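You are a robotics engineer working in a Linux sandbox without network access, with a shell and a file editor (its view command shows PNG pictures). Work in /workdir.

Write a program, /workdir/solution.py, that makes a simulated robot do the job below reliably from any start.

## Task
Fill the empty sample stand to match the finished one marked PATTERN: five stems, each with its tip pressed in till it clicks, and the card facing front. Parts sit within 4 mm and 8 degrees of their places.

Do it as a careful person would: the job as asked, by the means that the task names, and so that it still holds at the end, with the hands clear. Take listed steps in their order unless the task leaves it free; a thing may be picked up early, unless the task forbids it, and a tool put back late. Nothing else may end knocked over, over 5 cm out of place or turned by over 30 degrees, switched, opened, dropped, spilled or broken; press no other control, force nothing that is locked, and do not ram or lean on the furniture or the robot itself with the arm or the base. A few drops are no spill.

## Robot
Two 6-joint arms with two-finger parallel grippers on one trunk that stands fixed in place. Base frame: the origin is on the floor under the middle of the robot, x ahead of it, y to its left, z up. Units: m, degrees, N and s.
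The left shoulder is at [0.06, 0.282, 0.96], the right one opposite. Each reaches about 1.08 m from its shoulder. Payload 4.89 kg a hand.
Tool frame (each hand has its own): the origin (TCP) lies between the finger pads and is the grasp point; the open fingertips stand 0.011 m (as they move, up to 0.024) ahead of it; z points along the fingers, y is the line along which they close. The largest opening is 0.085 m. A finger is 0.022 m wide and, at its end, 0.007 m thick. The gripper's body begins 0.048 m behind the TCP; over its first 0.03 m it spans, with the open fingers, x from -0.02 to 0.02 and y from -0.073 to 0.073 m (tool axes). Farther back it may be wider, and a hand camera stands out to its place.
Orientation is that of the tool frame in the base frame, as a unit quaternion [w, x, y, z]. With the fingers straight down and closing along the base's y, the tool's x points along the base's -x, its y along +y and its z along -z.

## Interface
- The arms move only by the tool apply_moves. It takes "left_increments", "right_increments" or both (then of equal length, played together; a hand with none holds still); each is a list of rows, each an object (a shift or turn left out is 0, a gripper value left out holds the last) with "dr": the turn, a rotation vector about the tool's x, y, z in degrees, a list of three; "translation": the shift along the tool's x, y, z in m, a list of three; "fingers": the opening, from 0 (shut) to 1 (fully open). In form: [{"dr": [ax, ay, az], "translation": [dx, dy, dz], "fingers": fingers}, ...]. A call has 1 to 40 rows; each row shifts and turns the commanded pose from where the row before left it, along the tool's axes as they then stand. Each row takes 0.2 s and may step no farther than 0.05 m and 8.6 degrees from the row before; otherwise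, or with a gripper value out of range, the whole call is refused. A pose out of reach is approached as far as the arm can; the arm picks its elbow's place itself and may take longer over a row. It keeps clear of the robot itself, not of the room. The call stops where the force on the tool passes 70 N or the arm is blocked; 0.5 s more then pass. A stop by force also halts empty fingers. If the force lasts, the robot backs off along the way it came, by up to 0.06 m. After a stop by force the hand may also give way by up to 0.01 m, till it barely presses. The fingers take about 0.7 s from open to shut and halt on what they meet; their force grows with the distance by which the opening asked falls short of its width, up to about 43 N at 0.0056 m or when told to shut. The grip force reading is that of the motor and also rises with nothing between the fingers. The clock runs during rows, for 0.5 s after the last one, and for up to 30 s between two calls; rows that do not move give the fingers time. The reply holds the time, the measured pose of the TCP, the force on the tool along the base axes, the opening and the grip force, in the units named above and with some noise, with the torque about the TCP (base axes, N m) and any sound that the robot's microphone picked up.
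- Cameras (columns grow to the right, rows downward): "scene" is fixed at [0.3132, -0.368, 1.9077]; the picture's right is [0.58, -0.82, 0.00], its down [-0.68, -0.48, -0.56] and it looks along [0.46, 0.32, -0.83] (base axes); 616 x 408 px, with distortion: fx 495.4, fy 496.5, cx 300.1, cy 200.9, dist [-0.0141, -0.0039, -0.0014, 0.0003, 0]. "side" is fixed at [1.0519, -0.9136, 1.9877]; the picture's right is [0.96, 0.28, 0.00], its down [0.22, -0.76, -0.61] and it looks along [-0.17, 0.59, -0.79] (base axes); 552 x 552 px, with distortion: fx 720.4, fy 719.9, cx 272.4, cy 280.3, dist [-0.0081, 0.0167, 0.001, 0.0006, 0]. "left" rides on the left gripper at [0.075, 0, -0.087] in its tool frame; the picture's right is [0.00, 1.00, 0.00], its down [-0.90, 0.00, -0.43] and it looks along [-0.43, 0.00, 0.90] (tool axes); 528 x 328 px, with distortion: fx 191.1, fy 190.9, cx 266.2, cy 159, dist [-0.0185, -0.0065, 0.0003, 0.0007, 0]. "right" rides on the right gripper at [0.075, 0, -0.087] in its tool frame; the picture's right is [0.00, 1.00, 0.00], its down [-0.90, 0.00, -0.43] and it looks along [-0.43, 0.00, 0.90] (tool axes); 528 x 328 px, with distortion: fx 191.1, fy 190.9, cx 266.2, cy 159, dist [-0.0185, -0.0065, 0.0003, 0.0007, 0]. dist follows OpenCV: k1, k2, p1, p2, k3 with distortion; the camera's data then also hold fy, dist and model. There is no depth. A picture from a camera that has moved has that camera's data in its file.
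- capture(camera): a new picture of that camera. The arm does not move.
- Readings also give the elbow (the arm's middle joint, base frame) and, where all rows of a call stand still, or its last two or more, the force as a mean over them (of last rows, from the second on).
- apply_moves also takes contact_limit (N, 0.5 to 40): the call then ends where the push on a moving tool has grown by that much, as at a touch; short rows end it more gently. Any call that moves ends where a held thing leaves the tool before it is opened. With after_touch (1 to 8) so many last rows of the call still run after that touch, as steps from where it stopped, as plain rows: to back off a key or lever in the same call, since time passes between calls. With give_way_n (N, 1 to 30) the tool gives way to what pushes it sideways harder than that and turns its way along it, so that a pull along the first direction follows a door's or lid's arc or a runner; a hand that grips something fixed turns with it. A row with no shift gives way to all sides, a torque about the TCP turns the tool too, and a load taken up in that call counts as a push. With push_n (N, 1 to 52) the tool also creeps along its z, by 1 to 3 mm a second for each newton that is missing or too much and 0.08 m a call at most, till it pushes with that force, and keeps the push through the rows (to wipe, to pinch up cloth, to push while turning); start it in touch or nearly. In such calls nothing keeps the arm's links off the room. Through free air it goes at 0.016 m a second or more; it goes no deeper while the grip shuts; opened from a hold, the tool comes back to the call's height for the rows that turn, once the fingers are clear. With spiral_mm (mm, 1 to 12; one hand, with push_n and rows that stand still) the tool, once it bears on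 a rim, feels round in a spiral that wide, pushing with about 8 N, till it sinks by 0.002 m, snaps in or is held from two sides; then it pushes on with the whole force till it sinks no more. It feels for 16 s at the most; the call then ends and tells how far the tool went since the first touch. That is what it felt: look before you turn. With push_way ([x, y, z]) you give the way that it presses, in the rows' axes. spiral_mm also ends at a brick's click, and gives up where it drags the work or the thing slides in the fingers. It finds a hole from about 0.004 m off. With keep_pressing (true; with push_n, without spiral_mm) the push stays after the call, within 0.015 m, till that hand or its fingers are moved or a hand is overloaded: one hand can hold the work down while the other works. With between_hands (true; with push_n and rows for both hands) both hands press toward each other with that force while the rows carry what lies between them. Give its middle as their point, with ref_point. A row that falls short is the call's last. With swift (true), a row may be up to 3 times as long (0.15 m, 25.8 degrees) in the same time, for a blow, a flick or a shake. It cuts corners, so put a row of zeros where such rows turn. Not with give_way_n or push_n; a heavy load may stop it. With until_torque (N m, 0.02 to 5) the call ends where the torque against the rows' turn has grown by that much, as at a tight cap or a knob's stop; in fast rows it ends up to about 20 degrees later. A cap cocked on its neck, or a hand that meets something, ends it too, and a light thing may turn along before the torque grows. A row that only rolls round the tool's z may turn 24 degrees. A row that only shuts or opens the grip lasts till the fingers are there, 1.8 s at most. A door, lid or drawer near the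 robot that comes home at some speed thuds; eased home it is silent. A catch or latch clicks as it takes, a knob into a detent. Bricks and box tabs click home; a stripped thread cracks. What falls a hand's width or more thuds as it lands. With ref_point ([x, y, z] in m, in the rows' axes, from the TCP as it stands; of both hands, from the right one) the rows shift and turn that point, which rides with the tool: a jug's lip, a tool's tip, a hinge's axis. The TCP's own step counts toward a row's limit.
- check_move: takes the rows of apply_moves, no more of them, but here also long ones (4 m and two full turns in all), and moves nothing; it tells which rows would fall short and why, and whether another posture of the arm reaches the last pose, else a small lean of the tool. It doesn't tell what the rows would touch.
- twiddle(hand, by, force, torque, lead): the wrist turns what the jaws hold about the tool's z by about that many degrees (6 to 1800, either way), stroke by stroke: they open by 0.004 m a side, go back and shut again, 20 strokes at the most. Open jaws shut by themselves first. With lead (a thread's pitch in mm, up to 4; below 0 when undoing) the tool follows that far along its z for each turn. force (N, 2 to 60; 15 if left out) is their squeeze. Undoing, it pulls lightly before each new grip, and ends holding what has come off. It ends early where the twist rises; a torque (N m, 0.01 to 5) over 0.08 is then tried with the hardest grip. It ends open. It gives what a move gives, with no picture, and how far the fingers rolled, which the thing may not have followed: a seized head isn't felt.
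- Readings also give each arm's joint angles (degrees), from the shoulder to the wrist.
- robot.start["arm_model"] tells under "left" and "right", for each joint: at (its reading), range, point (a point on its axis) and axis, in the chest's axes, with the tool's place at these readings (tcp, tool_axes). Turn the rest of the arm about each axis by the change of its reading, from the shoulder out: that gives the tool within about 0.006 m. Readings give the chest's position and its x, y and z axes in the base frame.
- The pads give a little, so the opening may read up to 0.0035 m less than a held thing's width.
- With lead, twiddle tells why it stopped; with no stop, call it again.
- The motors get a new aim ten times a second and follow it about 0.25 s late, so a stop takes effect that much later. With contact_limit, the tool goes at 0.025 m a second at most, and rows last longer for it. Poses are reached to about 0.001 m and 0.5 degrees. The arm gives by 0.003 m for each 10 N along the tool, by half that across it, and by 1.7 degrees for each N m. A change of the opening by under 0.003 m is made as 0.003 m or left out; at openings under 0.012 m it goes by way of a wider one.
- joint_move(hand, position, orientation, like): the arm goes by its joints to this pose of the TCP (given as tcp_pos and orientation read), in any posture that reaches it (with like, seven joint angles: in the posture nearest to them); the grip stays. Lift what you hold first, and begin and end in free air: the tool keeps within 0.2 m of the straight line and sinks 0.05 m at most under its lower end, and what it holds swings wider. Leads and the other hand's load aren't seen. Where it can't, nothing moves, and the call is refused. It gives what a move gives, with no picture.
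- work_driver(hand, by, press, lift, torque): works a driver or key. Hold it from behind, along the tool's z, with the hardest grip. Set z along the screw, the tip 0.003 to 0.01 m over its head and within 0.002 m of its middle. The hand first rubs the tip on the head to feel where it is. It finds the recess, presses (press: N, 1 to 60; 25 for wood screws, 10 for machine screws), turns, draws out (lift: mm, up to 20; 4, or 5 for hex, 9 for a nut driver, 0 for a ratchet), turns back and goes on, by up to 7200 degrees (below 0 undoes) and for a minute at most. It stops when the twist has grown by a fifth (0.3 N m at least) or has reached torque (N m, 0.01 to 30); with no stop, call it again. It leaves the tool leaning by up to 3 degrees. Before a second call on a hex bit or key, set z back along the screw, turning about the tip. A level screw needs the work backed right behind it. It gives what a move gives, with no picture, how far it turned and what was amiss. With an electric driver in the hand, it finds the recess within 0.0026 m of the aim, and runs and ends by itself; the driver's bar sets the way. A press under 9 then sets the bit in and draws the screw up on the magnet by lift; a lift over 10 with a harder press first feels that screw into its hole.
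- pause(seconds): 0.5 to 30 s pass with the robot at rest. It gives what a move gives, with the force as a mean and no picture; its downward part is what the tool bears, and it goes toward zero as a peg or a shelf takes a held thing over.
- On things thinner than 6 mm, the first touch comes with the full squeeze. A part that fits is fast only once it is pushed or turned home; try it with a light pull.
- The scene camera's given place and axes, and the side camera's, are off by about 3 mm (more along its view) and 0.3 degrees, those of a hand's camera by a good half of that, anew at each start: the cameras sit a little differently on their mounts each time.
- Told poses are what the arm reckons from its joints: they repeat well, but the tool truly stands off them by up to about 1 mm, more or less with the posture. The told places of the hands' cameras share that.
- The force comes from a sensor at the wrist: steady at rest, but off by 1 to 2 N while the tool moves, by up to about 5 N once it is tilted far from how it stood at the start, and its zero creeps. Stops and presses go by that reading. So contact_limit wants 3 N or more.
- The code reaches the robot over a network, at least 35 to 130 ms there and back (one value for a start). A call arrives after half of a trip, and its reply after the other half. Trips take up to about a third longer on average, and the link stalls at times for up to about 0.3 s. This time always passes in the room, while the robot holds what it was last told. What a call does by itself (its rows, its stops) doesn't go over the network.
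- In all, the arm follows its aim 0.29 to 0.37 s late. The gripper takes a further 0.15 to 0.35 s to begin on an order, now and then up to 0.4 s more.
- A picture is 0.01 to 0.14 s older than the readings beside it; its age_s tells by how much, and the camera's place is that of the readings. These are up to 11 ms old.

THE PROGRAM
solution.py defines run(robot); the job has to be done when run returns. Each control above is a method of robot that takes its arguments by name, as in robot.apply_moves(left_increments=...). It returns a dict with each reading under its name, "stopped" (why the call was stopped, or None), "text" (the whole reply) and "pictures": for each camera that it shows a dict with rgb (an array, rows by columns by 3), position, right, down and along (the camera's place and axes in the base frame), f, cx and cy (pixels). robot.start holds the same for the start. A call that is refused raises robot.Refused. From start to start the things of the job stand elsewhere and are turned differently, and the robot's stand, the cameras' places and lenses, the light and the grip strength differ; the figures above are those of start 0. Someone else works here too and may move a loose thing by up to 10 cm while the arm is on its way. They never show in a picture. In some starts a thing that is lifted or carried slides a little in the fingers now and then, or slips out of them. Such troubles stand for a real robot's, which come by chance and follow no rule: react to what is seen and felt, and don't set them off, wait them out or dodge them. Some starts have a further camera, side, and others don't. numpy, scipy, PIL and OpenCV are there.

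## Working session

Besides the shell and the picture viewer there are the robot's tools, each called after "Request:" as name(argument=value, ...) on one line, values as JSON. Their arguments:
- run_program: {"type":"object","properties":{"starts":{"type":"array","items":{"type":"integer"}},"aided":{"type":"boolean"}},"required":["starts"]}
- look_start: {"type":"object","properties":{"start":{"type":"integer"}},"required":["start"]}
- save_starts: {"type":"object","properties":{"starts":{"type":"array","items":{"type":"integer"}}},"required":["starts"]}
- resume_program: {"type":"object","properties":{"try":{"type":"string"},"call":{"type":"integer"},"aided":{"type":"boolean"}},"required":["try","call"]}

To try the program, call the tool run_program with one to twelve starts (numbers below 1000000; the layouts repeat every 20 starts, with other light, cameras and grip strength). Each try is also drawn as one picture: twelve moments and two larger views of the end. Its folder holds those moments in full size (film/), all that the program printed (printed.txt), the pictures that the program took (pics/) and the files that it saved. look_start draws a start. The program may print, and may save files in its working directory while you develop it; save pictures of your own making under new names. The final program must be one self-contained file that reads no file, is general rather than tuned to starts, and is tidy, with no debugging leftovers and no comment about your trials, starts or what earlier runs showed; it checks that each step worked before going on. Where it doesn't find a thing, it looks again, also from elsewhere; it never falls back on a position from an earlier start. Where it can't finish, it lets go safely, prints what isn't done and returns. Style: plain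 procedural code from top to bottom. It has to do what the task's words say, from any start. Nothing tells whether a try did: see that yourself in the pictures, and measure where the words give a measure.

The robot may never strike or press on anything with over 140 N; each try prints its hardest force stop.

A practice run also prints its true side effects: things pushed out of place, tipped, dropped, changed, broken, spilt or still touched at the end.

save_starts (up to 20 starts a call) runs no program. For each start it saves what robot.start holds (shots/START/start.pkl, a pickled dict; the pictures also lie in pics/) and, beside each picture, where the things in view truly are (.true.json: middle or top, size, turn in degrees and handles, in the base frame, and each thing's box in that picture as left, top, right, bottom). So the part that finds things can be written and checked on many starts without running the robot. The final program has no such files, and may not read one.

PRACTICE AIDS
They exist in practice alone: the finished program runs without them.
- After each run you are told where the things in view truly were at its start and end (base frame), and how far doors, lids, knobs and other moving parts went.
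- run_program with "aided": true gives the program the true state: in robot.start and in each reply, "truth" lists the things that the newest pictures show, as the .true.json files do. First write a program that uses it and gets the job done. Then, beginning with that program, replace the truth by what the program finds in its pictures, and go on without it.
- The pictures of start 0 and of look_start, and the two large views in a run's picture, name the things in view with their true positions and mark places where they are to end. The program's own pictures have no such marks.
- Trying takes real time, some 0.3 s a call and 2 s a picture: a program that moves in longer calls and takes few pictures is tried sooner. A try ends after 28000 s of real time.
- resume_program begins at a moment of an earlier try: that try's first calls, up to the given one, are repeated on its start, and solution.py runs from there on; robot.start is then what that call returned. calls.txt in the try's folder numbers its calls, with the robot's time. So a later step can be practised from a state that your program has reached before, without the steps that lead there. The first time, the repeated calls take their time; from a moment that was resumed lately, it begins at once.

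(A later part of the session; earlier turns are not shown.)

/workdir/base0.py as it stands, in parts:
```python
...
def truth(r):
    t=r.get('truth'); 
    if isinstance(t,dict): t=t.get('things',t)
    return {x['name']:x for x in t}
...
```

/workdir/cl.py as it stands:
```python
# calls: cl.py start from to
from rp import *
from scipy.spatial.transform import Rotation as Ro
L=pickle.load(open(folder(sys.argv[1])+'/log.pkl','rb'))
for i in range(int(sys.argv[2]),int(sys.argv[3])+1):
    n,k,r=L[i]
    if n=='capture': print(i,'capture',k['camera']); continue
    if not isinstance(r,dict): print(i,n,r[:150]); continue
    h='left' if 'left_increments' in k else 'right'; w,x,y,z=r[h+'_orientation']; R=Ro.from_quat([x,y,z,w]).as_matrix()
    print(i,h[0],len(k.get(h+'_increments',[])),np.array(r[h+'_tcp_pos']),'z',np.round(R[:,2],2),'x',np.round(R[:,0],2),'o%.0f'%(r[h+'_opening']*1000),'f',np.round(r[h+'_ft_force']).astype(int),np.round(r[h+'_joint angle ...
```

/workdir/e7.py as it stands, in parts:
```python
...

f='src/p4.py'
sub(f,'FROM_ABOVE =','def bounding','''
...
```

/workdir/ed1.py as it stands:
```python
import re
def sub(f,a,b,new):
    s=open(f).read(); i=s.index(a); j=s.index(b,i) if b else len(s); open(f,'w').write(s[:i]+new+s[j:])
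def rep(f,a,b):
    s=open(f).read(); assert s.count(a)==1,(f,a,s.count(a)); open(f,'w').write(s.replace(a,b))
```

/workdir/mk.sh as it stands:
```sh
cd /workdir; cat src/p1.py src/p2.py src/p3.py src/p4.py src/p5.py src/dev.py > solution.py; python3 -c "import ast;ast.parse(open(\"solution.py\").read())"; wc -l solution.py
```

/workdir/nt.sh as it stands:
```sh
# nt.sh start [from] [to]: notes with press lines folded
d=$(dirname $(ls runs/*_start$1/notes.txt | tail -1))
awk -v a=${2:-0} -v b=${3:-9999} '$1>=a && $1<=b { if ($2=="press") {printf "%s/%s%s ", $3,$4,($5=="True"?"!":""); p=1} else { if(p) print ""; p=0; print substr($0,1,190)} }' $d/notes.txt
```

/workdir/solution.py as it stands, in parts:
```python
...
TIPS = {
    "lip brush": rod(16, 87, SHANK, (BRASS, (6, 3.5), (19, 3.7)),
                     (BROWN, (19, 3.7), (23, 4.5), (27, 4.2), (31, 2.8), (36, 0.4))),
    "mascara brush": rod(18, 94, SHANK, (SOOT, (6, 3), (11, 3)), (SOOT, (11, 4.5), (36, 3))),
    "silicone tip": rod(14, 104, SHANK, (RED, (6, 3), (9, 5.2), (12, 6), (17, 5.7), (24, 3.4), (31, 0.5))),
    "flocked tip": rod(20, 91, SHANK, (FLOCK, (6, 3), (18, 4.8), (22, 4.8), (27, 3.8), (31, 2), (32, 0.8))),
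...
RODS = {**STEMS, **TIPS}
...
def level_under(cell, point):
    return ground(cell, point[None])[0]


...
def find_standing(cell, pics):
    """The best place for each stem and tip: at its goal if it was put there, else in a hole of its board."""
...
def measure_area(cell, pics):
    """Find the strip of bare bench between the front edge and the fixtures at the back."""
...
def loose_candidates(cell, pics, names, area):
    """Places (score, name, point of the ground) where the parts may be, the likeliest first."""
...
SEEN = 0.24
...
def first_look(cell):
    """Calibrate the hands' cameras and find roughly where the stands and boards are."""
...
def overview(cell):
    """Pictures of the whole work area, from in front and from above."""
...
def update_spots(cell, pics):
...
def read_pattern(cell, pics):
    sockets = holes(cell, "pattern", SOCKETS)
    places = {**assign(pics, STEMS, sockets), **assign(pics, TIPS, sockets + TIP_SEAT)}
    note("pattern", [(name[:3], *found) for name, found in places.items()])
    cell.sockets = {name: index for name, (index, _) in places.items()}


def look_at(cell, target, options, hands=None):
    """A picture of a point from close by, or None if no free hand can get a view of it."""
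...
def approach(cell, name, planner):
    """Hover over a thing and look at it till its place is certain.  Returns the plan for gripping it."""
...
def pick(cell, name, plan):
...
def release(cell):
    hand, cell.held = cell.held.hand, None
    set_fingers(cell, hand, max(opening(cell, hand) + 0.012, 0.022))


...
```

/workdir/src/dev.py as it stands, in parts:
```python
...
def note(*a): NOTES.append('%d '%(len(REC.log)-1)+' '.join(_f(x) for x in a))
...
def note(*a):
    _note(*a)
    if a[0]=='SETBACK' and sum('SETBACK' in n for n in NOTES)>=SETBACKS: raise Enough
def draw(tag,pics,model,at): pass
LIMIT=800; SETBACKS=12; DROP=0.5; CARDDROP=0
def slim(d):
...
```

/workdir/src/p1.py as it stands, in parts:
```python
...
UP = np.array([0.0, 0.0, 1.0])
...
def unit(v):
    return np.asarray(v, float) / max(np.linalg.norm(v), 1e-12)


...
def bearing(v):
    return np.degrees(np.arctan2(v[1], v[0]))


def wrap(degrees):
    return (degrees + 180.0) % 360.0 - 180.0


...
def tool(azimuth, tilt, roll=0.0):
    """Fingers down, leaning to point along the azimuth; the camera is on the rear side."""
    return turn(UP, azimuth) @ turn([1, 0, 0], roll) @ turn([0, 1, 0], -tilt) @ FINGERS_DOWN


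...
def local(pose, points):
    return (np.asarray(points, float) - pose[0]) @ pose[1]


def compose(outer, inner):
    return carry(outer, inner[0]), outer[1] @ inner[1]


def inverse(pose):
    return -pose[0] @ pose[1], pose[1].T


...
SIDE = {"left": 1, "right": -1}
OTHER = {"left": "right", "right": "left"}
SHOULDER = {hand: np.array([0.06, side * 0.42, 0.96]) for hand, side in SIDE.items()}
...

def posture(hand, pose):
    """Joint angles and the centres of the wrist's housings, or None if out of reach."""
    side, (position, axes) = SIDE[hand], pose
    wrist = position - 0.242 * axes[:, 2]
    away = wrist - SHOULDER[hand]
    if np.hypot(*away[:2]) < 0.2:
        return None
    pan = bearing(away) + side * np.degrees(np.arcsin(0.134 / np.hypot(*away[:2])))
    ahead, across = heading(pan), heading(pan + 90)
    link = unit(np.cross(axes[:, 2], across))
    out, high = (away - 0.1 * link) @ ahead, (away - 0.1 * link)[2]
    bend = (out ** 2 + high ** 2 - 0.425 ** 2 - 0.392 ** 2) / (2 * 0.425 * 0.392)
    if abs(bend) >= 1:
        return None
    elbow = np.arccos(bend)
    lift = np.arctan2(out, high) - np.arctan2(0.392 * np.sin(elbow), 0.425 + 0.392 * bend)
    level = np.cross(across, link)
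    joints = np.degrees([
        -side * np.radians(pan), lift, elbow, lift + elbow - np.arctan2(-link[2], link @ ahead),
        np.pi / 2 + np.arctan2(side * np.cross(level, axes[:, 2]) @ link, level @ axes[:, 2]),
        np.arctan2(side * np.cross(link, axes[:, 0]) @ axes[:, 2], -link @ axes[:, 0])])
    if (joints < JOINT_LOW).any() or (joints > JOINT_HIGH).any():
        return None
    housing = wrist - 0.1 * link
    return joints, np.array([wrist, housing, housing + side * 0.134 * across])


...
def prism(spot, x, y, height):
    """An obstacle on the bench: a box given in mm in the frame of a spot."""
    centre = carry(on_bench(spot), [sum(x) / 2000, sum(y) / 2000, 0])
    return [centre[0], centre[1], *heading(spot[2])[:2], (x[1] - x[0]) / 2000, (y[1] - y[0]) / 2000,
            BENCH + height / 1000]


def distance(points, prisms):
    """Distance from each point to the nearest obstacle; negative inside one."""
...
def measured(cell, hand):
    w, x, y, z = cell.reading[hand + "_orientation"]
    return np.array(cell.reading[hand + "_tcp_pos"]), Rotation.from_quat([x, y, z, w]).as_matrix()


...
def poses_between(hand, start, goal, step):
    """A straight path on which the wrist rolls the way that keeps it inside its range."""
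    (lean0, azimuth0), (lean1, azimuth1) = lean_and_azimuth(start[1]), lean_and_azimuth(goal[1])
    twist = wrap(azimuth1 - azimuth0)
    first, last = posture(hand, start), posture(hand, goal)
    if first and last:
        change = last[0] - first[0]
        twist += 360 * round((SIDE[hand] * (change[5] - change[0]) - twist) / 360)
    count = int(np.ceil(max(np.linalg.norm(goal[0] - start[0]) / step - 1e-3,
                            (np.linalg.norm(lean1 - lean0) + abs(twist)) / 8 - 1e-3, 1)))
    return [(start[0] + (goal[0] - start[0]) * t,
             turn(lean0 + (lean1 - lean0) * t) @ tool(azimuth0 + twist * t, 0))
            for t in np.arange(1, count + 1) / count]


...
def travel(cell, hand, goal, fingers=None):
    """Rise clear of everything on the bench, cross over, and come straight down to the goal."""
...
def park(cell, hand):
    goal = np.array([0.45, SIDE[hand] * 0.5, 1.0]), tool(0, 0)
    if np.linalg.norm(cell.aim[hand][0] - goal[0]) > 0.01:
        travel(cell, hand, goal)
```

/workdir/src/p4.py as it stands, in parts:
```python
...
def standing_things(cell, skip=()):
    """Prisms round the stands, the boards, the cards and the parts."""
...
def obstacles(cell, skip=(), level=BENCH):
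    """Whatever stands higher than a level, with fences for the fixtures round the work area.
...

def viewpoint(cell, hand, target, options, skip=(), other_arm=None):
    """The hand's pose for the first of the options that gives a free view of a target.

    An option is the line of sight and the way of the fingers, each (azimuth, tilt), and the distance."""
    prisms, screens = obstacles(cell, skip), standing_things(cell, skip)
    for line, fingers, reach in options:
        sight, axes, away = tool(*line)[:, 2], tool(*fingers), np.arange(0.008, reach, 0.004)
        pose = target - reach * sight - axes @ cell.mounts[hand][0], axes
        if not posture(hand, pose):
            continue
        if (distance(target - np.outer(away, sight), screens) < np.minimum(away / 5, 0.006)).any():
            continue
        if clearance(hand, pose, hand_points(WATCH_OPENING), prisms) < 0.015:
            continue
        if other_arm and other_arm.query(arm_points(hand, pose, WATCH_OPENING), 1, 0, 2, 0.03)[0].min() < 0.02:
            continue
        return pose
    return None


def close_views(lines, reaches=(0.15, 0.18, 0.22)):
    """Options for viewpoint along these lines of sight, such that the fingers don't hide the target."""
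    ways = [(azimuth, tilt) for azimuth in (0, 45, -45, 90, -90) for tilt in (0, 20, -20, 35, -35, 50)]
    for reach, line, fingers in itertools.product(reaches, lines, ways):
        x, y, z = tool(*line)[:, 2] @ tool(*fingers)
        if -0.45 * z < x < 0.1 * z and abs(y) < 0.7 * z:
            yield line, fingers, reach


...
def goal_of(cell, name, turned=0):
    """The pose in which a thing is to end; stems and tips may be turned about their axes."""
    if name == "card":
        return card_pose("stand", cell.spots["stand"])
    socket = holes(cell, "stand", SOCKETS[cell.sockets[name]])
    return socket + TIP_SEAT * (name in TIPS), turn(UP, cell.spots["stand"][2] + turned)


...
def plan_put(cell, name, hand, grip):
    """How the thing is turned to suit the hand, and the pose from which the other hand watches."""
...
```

```bash
cd /workdir; python3 cl.py 145 172 177 j; sh nt.sh 145 163 175 | cut -c1-150|tail -5; echo; python3 cl.py 147 88 93 j; echo; python3 cl.py 141 514 519 j; python3 cl.py 141 562 566 j; sh nt.sh 141 505 565 | grep -v "spot\|card\|standing" | cut -c1-150; echo;  sh nt.sh 140 570 590 | cut -c1-150; python3 cl.py 140 574 581; echo; sh nt.sh 148 186 198 | cut -c1-150 | head -8; python3 cl.py 148 192 198
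```

```text
172 capture right
173 r 19 [ 0.916 -0.139  0.823] z [-0.  0. -1.] x [-0. -1. -0.] o20 f [0 0 1] [ 10  71   0  24  95  90 -80] 
174 capture right
175 r 30 [ 0.897 -0.175  0.9  ] z [ 0. -0. -1.] x [1.   0.05 0.  ] o20 f [0 0 0] [   8   61    0   33   94   90 -175] 
176 r 22 [ 0.891 -0.166  0.901] z [ 0. -0. -1.] x [1.   0.06 0.  ] o20 f [0 0 0] [   8   60    0   34   94   90 -176] 
177 r 22 [ 0.92  -0.14   0.907] z [ 0. -0. -1.] x [1.   0.06 0.  ] o20 f [0 0 0] [  10   75    0    2   78   90 -174] 
170 candidate gold stem 0.189 [0.853 -0.187 0.769]
172 inspect [0.853 -0.187 0.769] [[gol 0.390]]
174 fits [[gol 0.226 0.434] [gol 0.412 0.665]] gold stem [0.855 -0.166 0.807] [0.317 0.109 0.942]
174 candidate gold stem 0.154 [0.849 -0.137 0.769]
175 SETBACK the right hand fell short of its goal

88 capture left
89 l 14 [0.734 0.525 0.882] z [ 0.  0. -1.] x [-0. -1. -0.] o20 f [0 0 0] [-20  32   0  88 120  90  70] 
90 capture left
91 l 17 [0.654 0.214 0.84 ] z [ 0.01 -0.04 -1.  ] x [-1.    0.   -0.01] o21 f [ 2 -2 52] [  6  29   0 101 131  88   6] 
92 l 17 [0.445 0.503 0.975] z [ 0.  0. -1.] x [-1.  0. -0.] o20 f [1 0 0] [-32 -12   0 126 114  90 -32] 
93 l 4 [0.449 0.5   1.   ] z [ 0.  0. -1.] x [-1.  0. -0.] o20 f [ 0  2 -1] [-31 -13   0 123 110  90 -32] 

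514 l 23 [0.449 0.497 1.002] z [-0.01  0.   -1.  ] x [-1.   -0.01  0.01] o20 f [0 0 0] [-31 -13   0 122 109  90 -30] 
515 r 21 [ 0.903 -0.425  0.815] z [ 0. -0. -1.] x [-0.01  1.   -0.  ] o20 f [0 0 1] [ -9  58   0  51 109  90  80] 
516 capture right
517 r 14 [ 0.873 -0.435  0.775] z [ 0.    0.58 -0.81] x [-0.    0.81  0.58] o23 f [-4  4 50] [-20  61   0  56 102  57  66] 
518 r 23 [ 0.871 -0.434  0.801] z [-0.    0.57 -0.82] x [0.   0.82 0.57] o17 f [ 2 -1  0] [-20  58   0  56 101  58  66] row 3 (right hand): the held thing left the tool; the comma
519 r 22 [ 0.45 -0.5   1.  ] z [ 0.  0. -1.] x [-1.  0. -0.] o20 f [0 0 0] [-31 -13   0 123 110  90 -31] 
562 l 24 [0.449 0.497 1.004] z [-0.01  0.   -1.  ] x [-1.   -0.    0.01] o20 f [0 0 0] [-31 -13   0 122 109  90 -30] 
563 r 21 [ 0.902 -0.426  0.814] z [ 0.   -0.01 -1.  ] x [-0.    1.   -0.01] o20 f [1 0 1] [-10  58   0  51 109  90  80] 
564 capture right
565 r 14 [ 0.87  -0.433  0.776] z [-0.01  0.58 -0.82] x [-0.    0.82  0.58] o20 f [ 1 -1  5] [-20  60   0  57 103  57  66] row 14 (right hand): the force on the tool passed its limit
566 r 23 [ 0.45  -0.499  0.999] z [ 0. -0. -1.] x [-1.  0. -0.] o20 f [0 0 0] [-31 -13   0 123 110  90 -31] 
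513 candidate mascara brush 0.543 [0.940 -0.350 0.750]
516 inspect [0.940 -0.350 0.750] [[mas 0.723] [gol 0.019]]
517 SETBACK the right hand fell short of its goal
518 SETBACK the right hand's move was cut short: stopped in row 3 (right hand): the held thing left the tool; the commanded pose is now the measured o
538 inspect [0.886 -0.065 0.769] [[gol 0.663] [mas 0.155]]
540 fits [[gol 0.270 0.564] [gol 0.257 0.558]] gold stem [0.877 -0.064 0.825] [0.006 -0.109 0.994]
540 candidate gold stem 0.224 [0.883 -0.070 0.769]
542 inspect [0.883 -0.070 0.769] [[gol 0.604] [mas 0.189]]
544 fits [[gol 0.267 0.201] [gol 0.213 0.432]] gold stem [0.879 -0.065 0.827] [0.020 -0.121 0.992]
544 candidate mascara brush 0.175 [0.890 0.040 0.769]
547 inspect [0.890 0.040 0.769] [[mas 0.094] [gol 0.003]]
547 candidate mascara brush 0.166 [0.884 -0.108 0.769]
550 inspect [0.884 -0.108 0.769] [[mas 0.347] [gol 0.129]]
552 fits [[mas 0.331 0.670] [mas 0.395 0.419]] mascara brush [0.889 -0.103 0.773] [0.388 0.128 -0.913]
561 candidate mascara brush 0.551 [0.940 -0.350 0.750]
564 inspect [0.940 -0.350 0.750] [[mas 0.745] [gol 0.018]]
565 SETBACK the right hand's move was cut short: stopped in row 14 (right hand): the force on the tool passed its limit at 70 N (the readings are from

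572 sight gold stem 0.679 0.859 [1.0 -1.0 0.000]
575 pick gold stem left True -4.7
577 width 15.4
578 lift -1.3
583 goal gold stem 0.538 0.649 [0.037 -0.317 -0.192] [-0.015 -0.000 -0.003] [0.359 0.156 0.219]
586 held gold stem 1.3 0 0.616 [2.5 -0.313 -6.2] [0.105 -1.6 0.000]
589 held gold stem 1.3 0 0.645 [3.2 -0.300 -6.3] [0.070 -4.8 -0.000]
574 l 7 [0.734 0.151 0.795] z [ 0.28  0.69 -0.67] x [0.26 0.61 0.74] o22 f [ 0 -1  0]  
575 l 8 [0.734 0.151 0.782] z [ 0.28  0.69 -0.67] x [0.26 0.61 0.74] o22 f [ 0 -1  0]  row 8 (left hand): the force on the tool changed by as much
576 l 4 [0.734 0.151 0.784] z [ 0.28  0.69 -0.67] x [0.26 0.61 0.74] o22 f [ 0 -1  0]  
577 l 1 [0.734 0.151 0.784] z [ 0.28  0.69 -0.67] x [0.26 0.61 0.74] o15 f [ 0 -1  0]  
578 l 5 [0.734 0.151 0.794] z [ 0.28  0.69 -0.67] x [0.26 0.61 0.74] o15 f [ 0 -1 -2]  
579 l 6 [0.734 0.151 0.809] z [ 0.28  0.69 -0.67] x [0.26 0.61 0.74] o15 f [ 0 -1 -2]  
580 l 30 [ 0.831 -0.145  0.869] z [ 0.68 -0.13 -0.72] x [-0.71  0.13 -0.69] o6 f [0 2 1]  
581 r 21 [ 0.875 -0.233  0.897] z [ 0.49  0.58 -0.65] x [-0.42 -0.49 -0.76] o20 f [ 1 -2 -2]  

187 inspect [0.841 0.006 0.769] [[blu 0.704]]
189 fits [[blu 1.0 0.776] [blu 0.514 0.544]] blue stem [0.847 -0.009 0.779] [0.511 -0.832 -0.216]
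191 sight blue stem 0.778 0.733 [3.2 0.629 0.000]
194 pick blue stem right True -1.7
196 width 25.6
197 lift -0.400
198 SETBACK there is no room to lay the blue stem down
198 SETBACK there is no room to lay the blue stem down
192 r 4 [ 0.843 -0.011  0.829] z [ 0.66  0.23 -0.71] x [-0.67 -0.24 -0.71] o77 f [ 0  0 -1]  
193 r 9 [ 0.843 -0.011  0.796] z [ 0.67  0.23 -0.71] x [-0.67 -0.24 -0.7 ] o77 f [ 0  0 -1]  
194 r 8 [ 0.843 -0.011  0.786] z [ 0.66  0.23 -0.71] x [-0.67 -0.24 -0.71] o77 f [0 1 0]  row 8 (right hand): the force on the tool changed by as muc
195 r 4 [ 0.843 -0.011  0.787] z [ 0.67  0.23 -0.71] x [-0.67 -0.24 -0.7 ] o77 f [ 0  0 -1]  
196 r 1 [ 0.843 -0.01   0.794] z [ 0.67  0.24 -0.7 ] x [-0.66 -0.24 -0.71] o26 f [-1  2  7]  
197 r 5 [ 0.843 -0.012  0.798] z [ 0.67  0.23 -0.71] x [-0.67 -0.24 -0.7 ] o26 f [ 0  0 -2]  
198 r 6 [ 0.843 -0.012  0.812] z [ 0.67  0.23 -0.71] x [-0.67 -0.24 -0.7 ] o26 f [ 0  0 -2]  
```

```bash
cd /workdir; cat runs/02[68]*/notes.txt | awk '$2=="pick" && $6=="True" {printf "%s:%s ", substr($3,1,3),$7}' | tr ' ' '\n' | sort -t: -k2 -n | tr '\n' ' '; echo;  cat runs/02[68]*/notes.txt | awk '$2=="pick"{n=$3} $2=="width" {printf "%s:%d\n", substr(n,1,3),$3+0.5}' | sort | uniq -c | awk '{printf "%s(%s) ",$2,$1}'
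cat > e9.py <<'E'
from ed1 import *
f='src/p1.py'
rep(f,'''def posture(hand, pose):
    """Joint angles and the centres of the wrist's housings, or None if out of reach."""
    side, (position, axes) = SIDE[hand], pose
    wrist = position - 0.242 * axes[:, 2]
    away = wrist - SHOULDER[hand]
    if np.hypot(*away[:2]) < 0.2:
        return None
    pan = bearing(away) + side * np.degrees(np.arcsin(0.134 / np.hypot(*away[:2])))
''','''def wrist_and_pan(hand, pose):
    """The centre of the wrist, and the heading of the plane in which the arm bends."""
    wrist = pose[0] - 0.242 * pose[1][:, 2]
    away = wrist - SHOULDER[hand]
    return wrist, bearing(away) + SIDE[hand] * np.degrees(np.arcsin(0.134 / max(np.hypot(*away[:2]), 0.2)))


def posture(hand, pose):
    """Joint angles and the centres of the wrist's housings, or None if out of reach."""
    side, axes, (wrist, pan) = SIDE[hand], pose[1], wrist_and_pan(hand, pose)
    away = wrist - SHOULDER[hand]
    if np.hypot(*away[:2]) < 0.2:
        return None
''')
rep(f,'''    twist = wrap(azimuth1 - azimuth0)
''','''    pan0, pan1 = wrist_and_pan(hand, start)[1], wrist_and_pan(hand, goal)[1]
    twist = wrap(azimuth1 - pan1) - wrap(azimuth0 - pan0) + pan1 - pan0
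''')
f='src/p4.py'
rep(f,'''def viewpoint(cell, hand, target, options, skip=(), other_arm=None):
    """The hand's pose for the first of the options that gives a free view of a target.

    An option is the line of sight and the way of the fingers, each (azimuth, tilt), and the distance."""
    prisms, screens = obstacles(cell, skip), standing_things(cell, skip)
''','''def viewpoint(cell, hand, target, options, skip=(), other_arm=None):
    """The hand's pose for the first of the options that gives a free view of a target.

    An option is the line of sight and the way of the fingers, each (azimuth, tilt), and the distance.
    While parts are lost, the hand keeps above anything that they may be."""
    prisms, screens = obstacles(cell, skip), standing_things(cell, skip)
    prisms.append(prism((0, 0, 0), (0, 2000), (-2000, 2000), 0 if other_arm else 62))
    if not other_arm:
        prisms.append(prism(cell.spots["stand"], (-23, -5), (-93, 93), 92))
''')
rep(f,'reaches=(0.15, 0.18, 0.22)','reaches=(0.17, 0.2, 0.24)')
E
python3 e9.py; cat > w1.py <<'E'

def run(robot):
    cell = SimpleNamespace(robot=robot, reading=robot.start, aim={}, mounts={}, lens_shift={}, white={}, held=None,
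                           clicked=False, area=(0.70, 0.77, -0.45, 0.45), spots={}, parts={}, sockets={},
                           placed=set(), pressed=set(), card_in="tip board")
    for hand in SIDE:
        pose, raw = measured(cell, hand), robot.start["pictures"][hand]
        cell.aim[hand], cell.lens_shift[hand], cell.white[hand] = pose, np.zeros(3), np.float32([200] * 3)
        cell.mounts[hand] = local(pose, raw["position"]), np.array([raw["right"], raw["down"], raw["along"]]) @ pose[1]
    TN={'pink stem':'pink sample stem','white stem':'white sample stem','blue stem':'blue sample stem','gold stem':'gold sample stem','green stem':'green sample stem','flocked tip':'large flocked tip'}
    rng=REC.rng; data=[]
    first_look(cell); pics=overview(cell); update_spots(cell,pics); measure_area(cell,pics); read_pattern(cell,pics)
    cell.parts={n:f for n,f in find_standing(cell,pics).items() if f.score>SEEN}
    def keep(p): return SimpleNamespace(**{**vars(p),'image':p.image.astype(np.float16),'mask':p.mask.astype(np.uint8),'raw':{k:v for k,v in p.raw.items() if k!='rgb'}})
    def views(name,point,kind):
        first=look_at(cell,point+0.008*UP,close_views([(0, 10), (0, -12), (90, 15), (-90, 15), (0, 0), (0, 30), (45, 30), (-45, 30)]))
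        if not first: note('noview',name,point); return
        P=[first]
        for side in (1,-1):
            lines=[(side*a,s) for s in (38,28) for a in (60,90,30,120,150,0)]
            lines=[l for l in lines if all(tool(*l)[:,2]@unit(point-p.eye)<0.92 for p in P)]
            p=look_at(cell,point+0.008*UP,close_views(lines),(first.hand,OTHER[first.hand]))
            if p: P.append(p)
        data.append(dict(kind=kind,name=name,point=point,pics=[keep(p) for p in P],T=dict(REC.truth),cell=dict(spots=dict(cell.spots),parts=dict(cell.parts),area=cell.area,card_in=cell.card_in,sockets=cell.sockets)))
    def near(name):
        c=np.array(REC.truth[TN.get(name,name)]['centre']); p=c+rng.normal(size=3)*0.007; p[2]=level_under(cell,p); return p
    try:
        for name in [n for n in TIPS if n not in cell.parts]:
            if name in REC.truth: views(name,near(name),'true')
        for score,name,point in [c for c in loose_candidates(cell,pics,list(RODS),cell.area) if all(np.linalg.norm(c[2]-t['centre'])>0.035 for n,t in REC.truth.items() if n in TIPS or n in TN.values())][:9:3]:
            views(name,point,'false')
        for name in rng.permutation(list(cell.parts)):
            name=str(name)
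            try:
                plan=approach(cell,name,plan_pick)
                if not plan: continue
                pick(cell,name,plan); turned,_=plan_put(cell,name,plan.hand,plan.grip); goal=goal_of(cell,name,turned); u=rng.random()
                home=compose(cell.aim[plan.hand],plan.grip)[0]
                if u<0.35: foot=goal[0]+rng.normal(size=3)*[0.005,0.005,0]+UP*rng.uniform(0.025,0.06)
                elif u<0.55: foot=home+rng.normal(size=3)*[0.004,0.004,0]+UP*rng.uniform(0,0.04)
                else: foot=home+(goal[0]-home)*rng.random(); foot[2]=0.875
                travel(cell,plan.hand,compose((foot,goal[1]),inverse(plan.grip))); release(cell); cell.parts.pop(name,None)
                park(cell,plan.hand); robot.capture(camera='scene')
                p=near(name)
                if REC.truth[TN.get(name,name)]['centre'][2]>0.7: views(name,p,'true')
            except Setback as e:
                print(e); cell.held=None
    finally: pickle.dump(data,open('drops.pkl','wb'))
E
sed 's/DROP=0.5/DROP=0/' src/dev.py > /tmp/dev0.py; cat src/p[1-5].py w1.py /tmp/dev0.py > solution.py; python3 -c "import solution"
```

```text
gol:-4.7 blu:-1.7 sil:-1.3 blu:-1.2 lip:-1.2 mas:-1.2 mas:-1.2 sil:-1.2 whi:-1.2 mas:-1.1 sil:-1.1 sil:-1.1 lip:-1.0 mas:-0.992 lip:-0.991 sil:-0.987 sil:-0.987 lip:-0.985 lip:-0.985 lip:-0.985 sil:-0.979 flo:-0.948 flo:-0.948 mas:-0.937 lip:-0.930 mas:-0.905 sil:-0.905 sil:-0.905 lip:-0.900 lip:-0.885 flo:-0.848 lip:-0.848 lip:-0.813 sil:-0.805 mas:-0.792 mas:-0.792 mas:-0.792 lip:-0.785 lip:-0.785 sil:-0.779 gol:-0.770 sil:-0.733 lip:-0.705 lip:-0.705 sil:-0.705 sil:-0.705 mas:-0.692 lip:-0.685 sil:-0.641 mas:-0.613 lip:-0.605 lip:-0.585 sil:-0.579 sil:-0.579 flo:-0.478 mas:-0.292 gol:-0.149 mas:-0.113 gol:0.030 sil:6.7 sil:6.7 gre:17.7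 
blu:26(1) blu:6(14) blu:7(6) car:2(10) flo:0(1) flo:10(17) flo:21(1) gol:15(1) gol:6(12) gol:7(7) gre:6(11) gre:7(6) lip:35(1) lip:6(1) lip:7(12) lip:8(1) lip:9(4) mas:10(12) mas:9(1) pin:0(1) pin:6(14) pin:7(7) sil:0(2) sil:10(11) sil:11(6) ste:0(1) ste:11(1) ste:12(11) ste:13(4) whi:0(3) whi:6(16) whi:7(6) 
```

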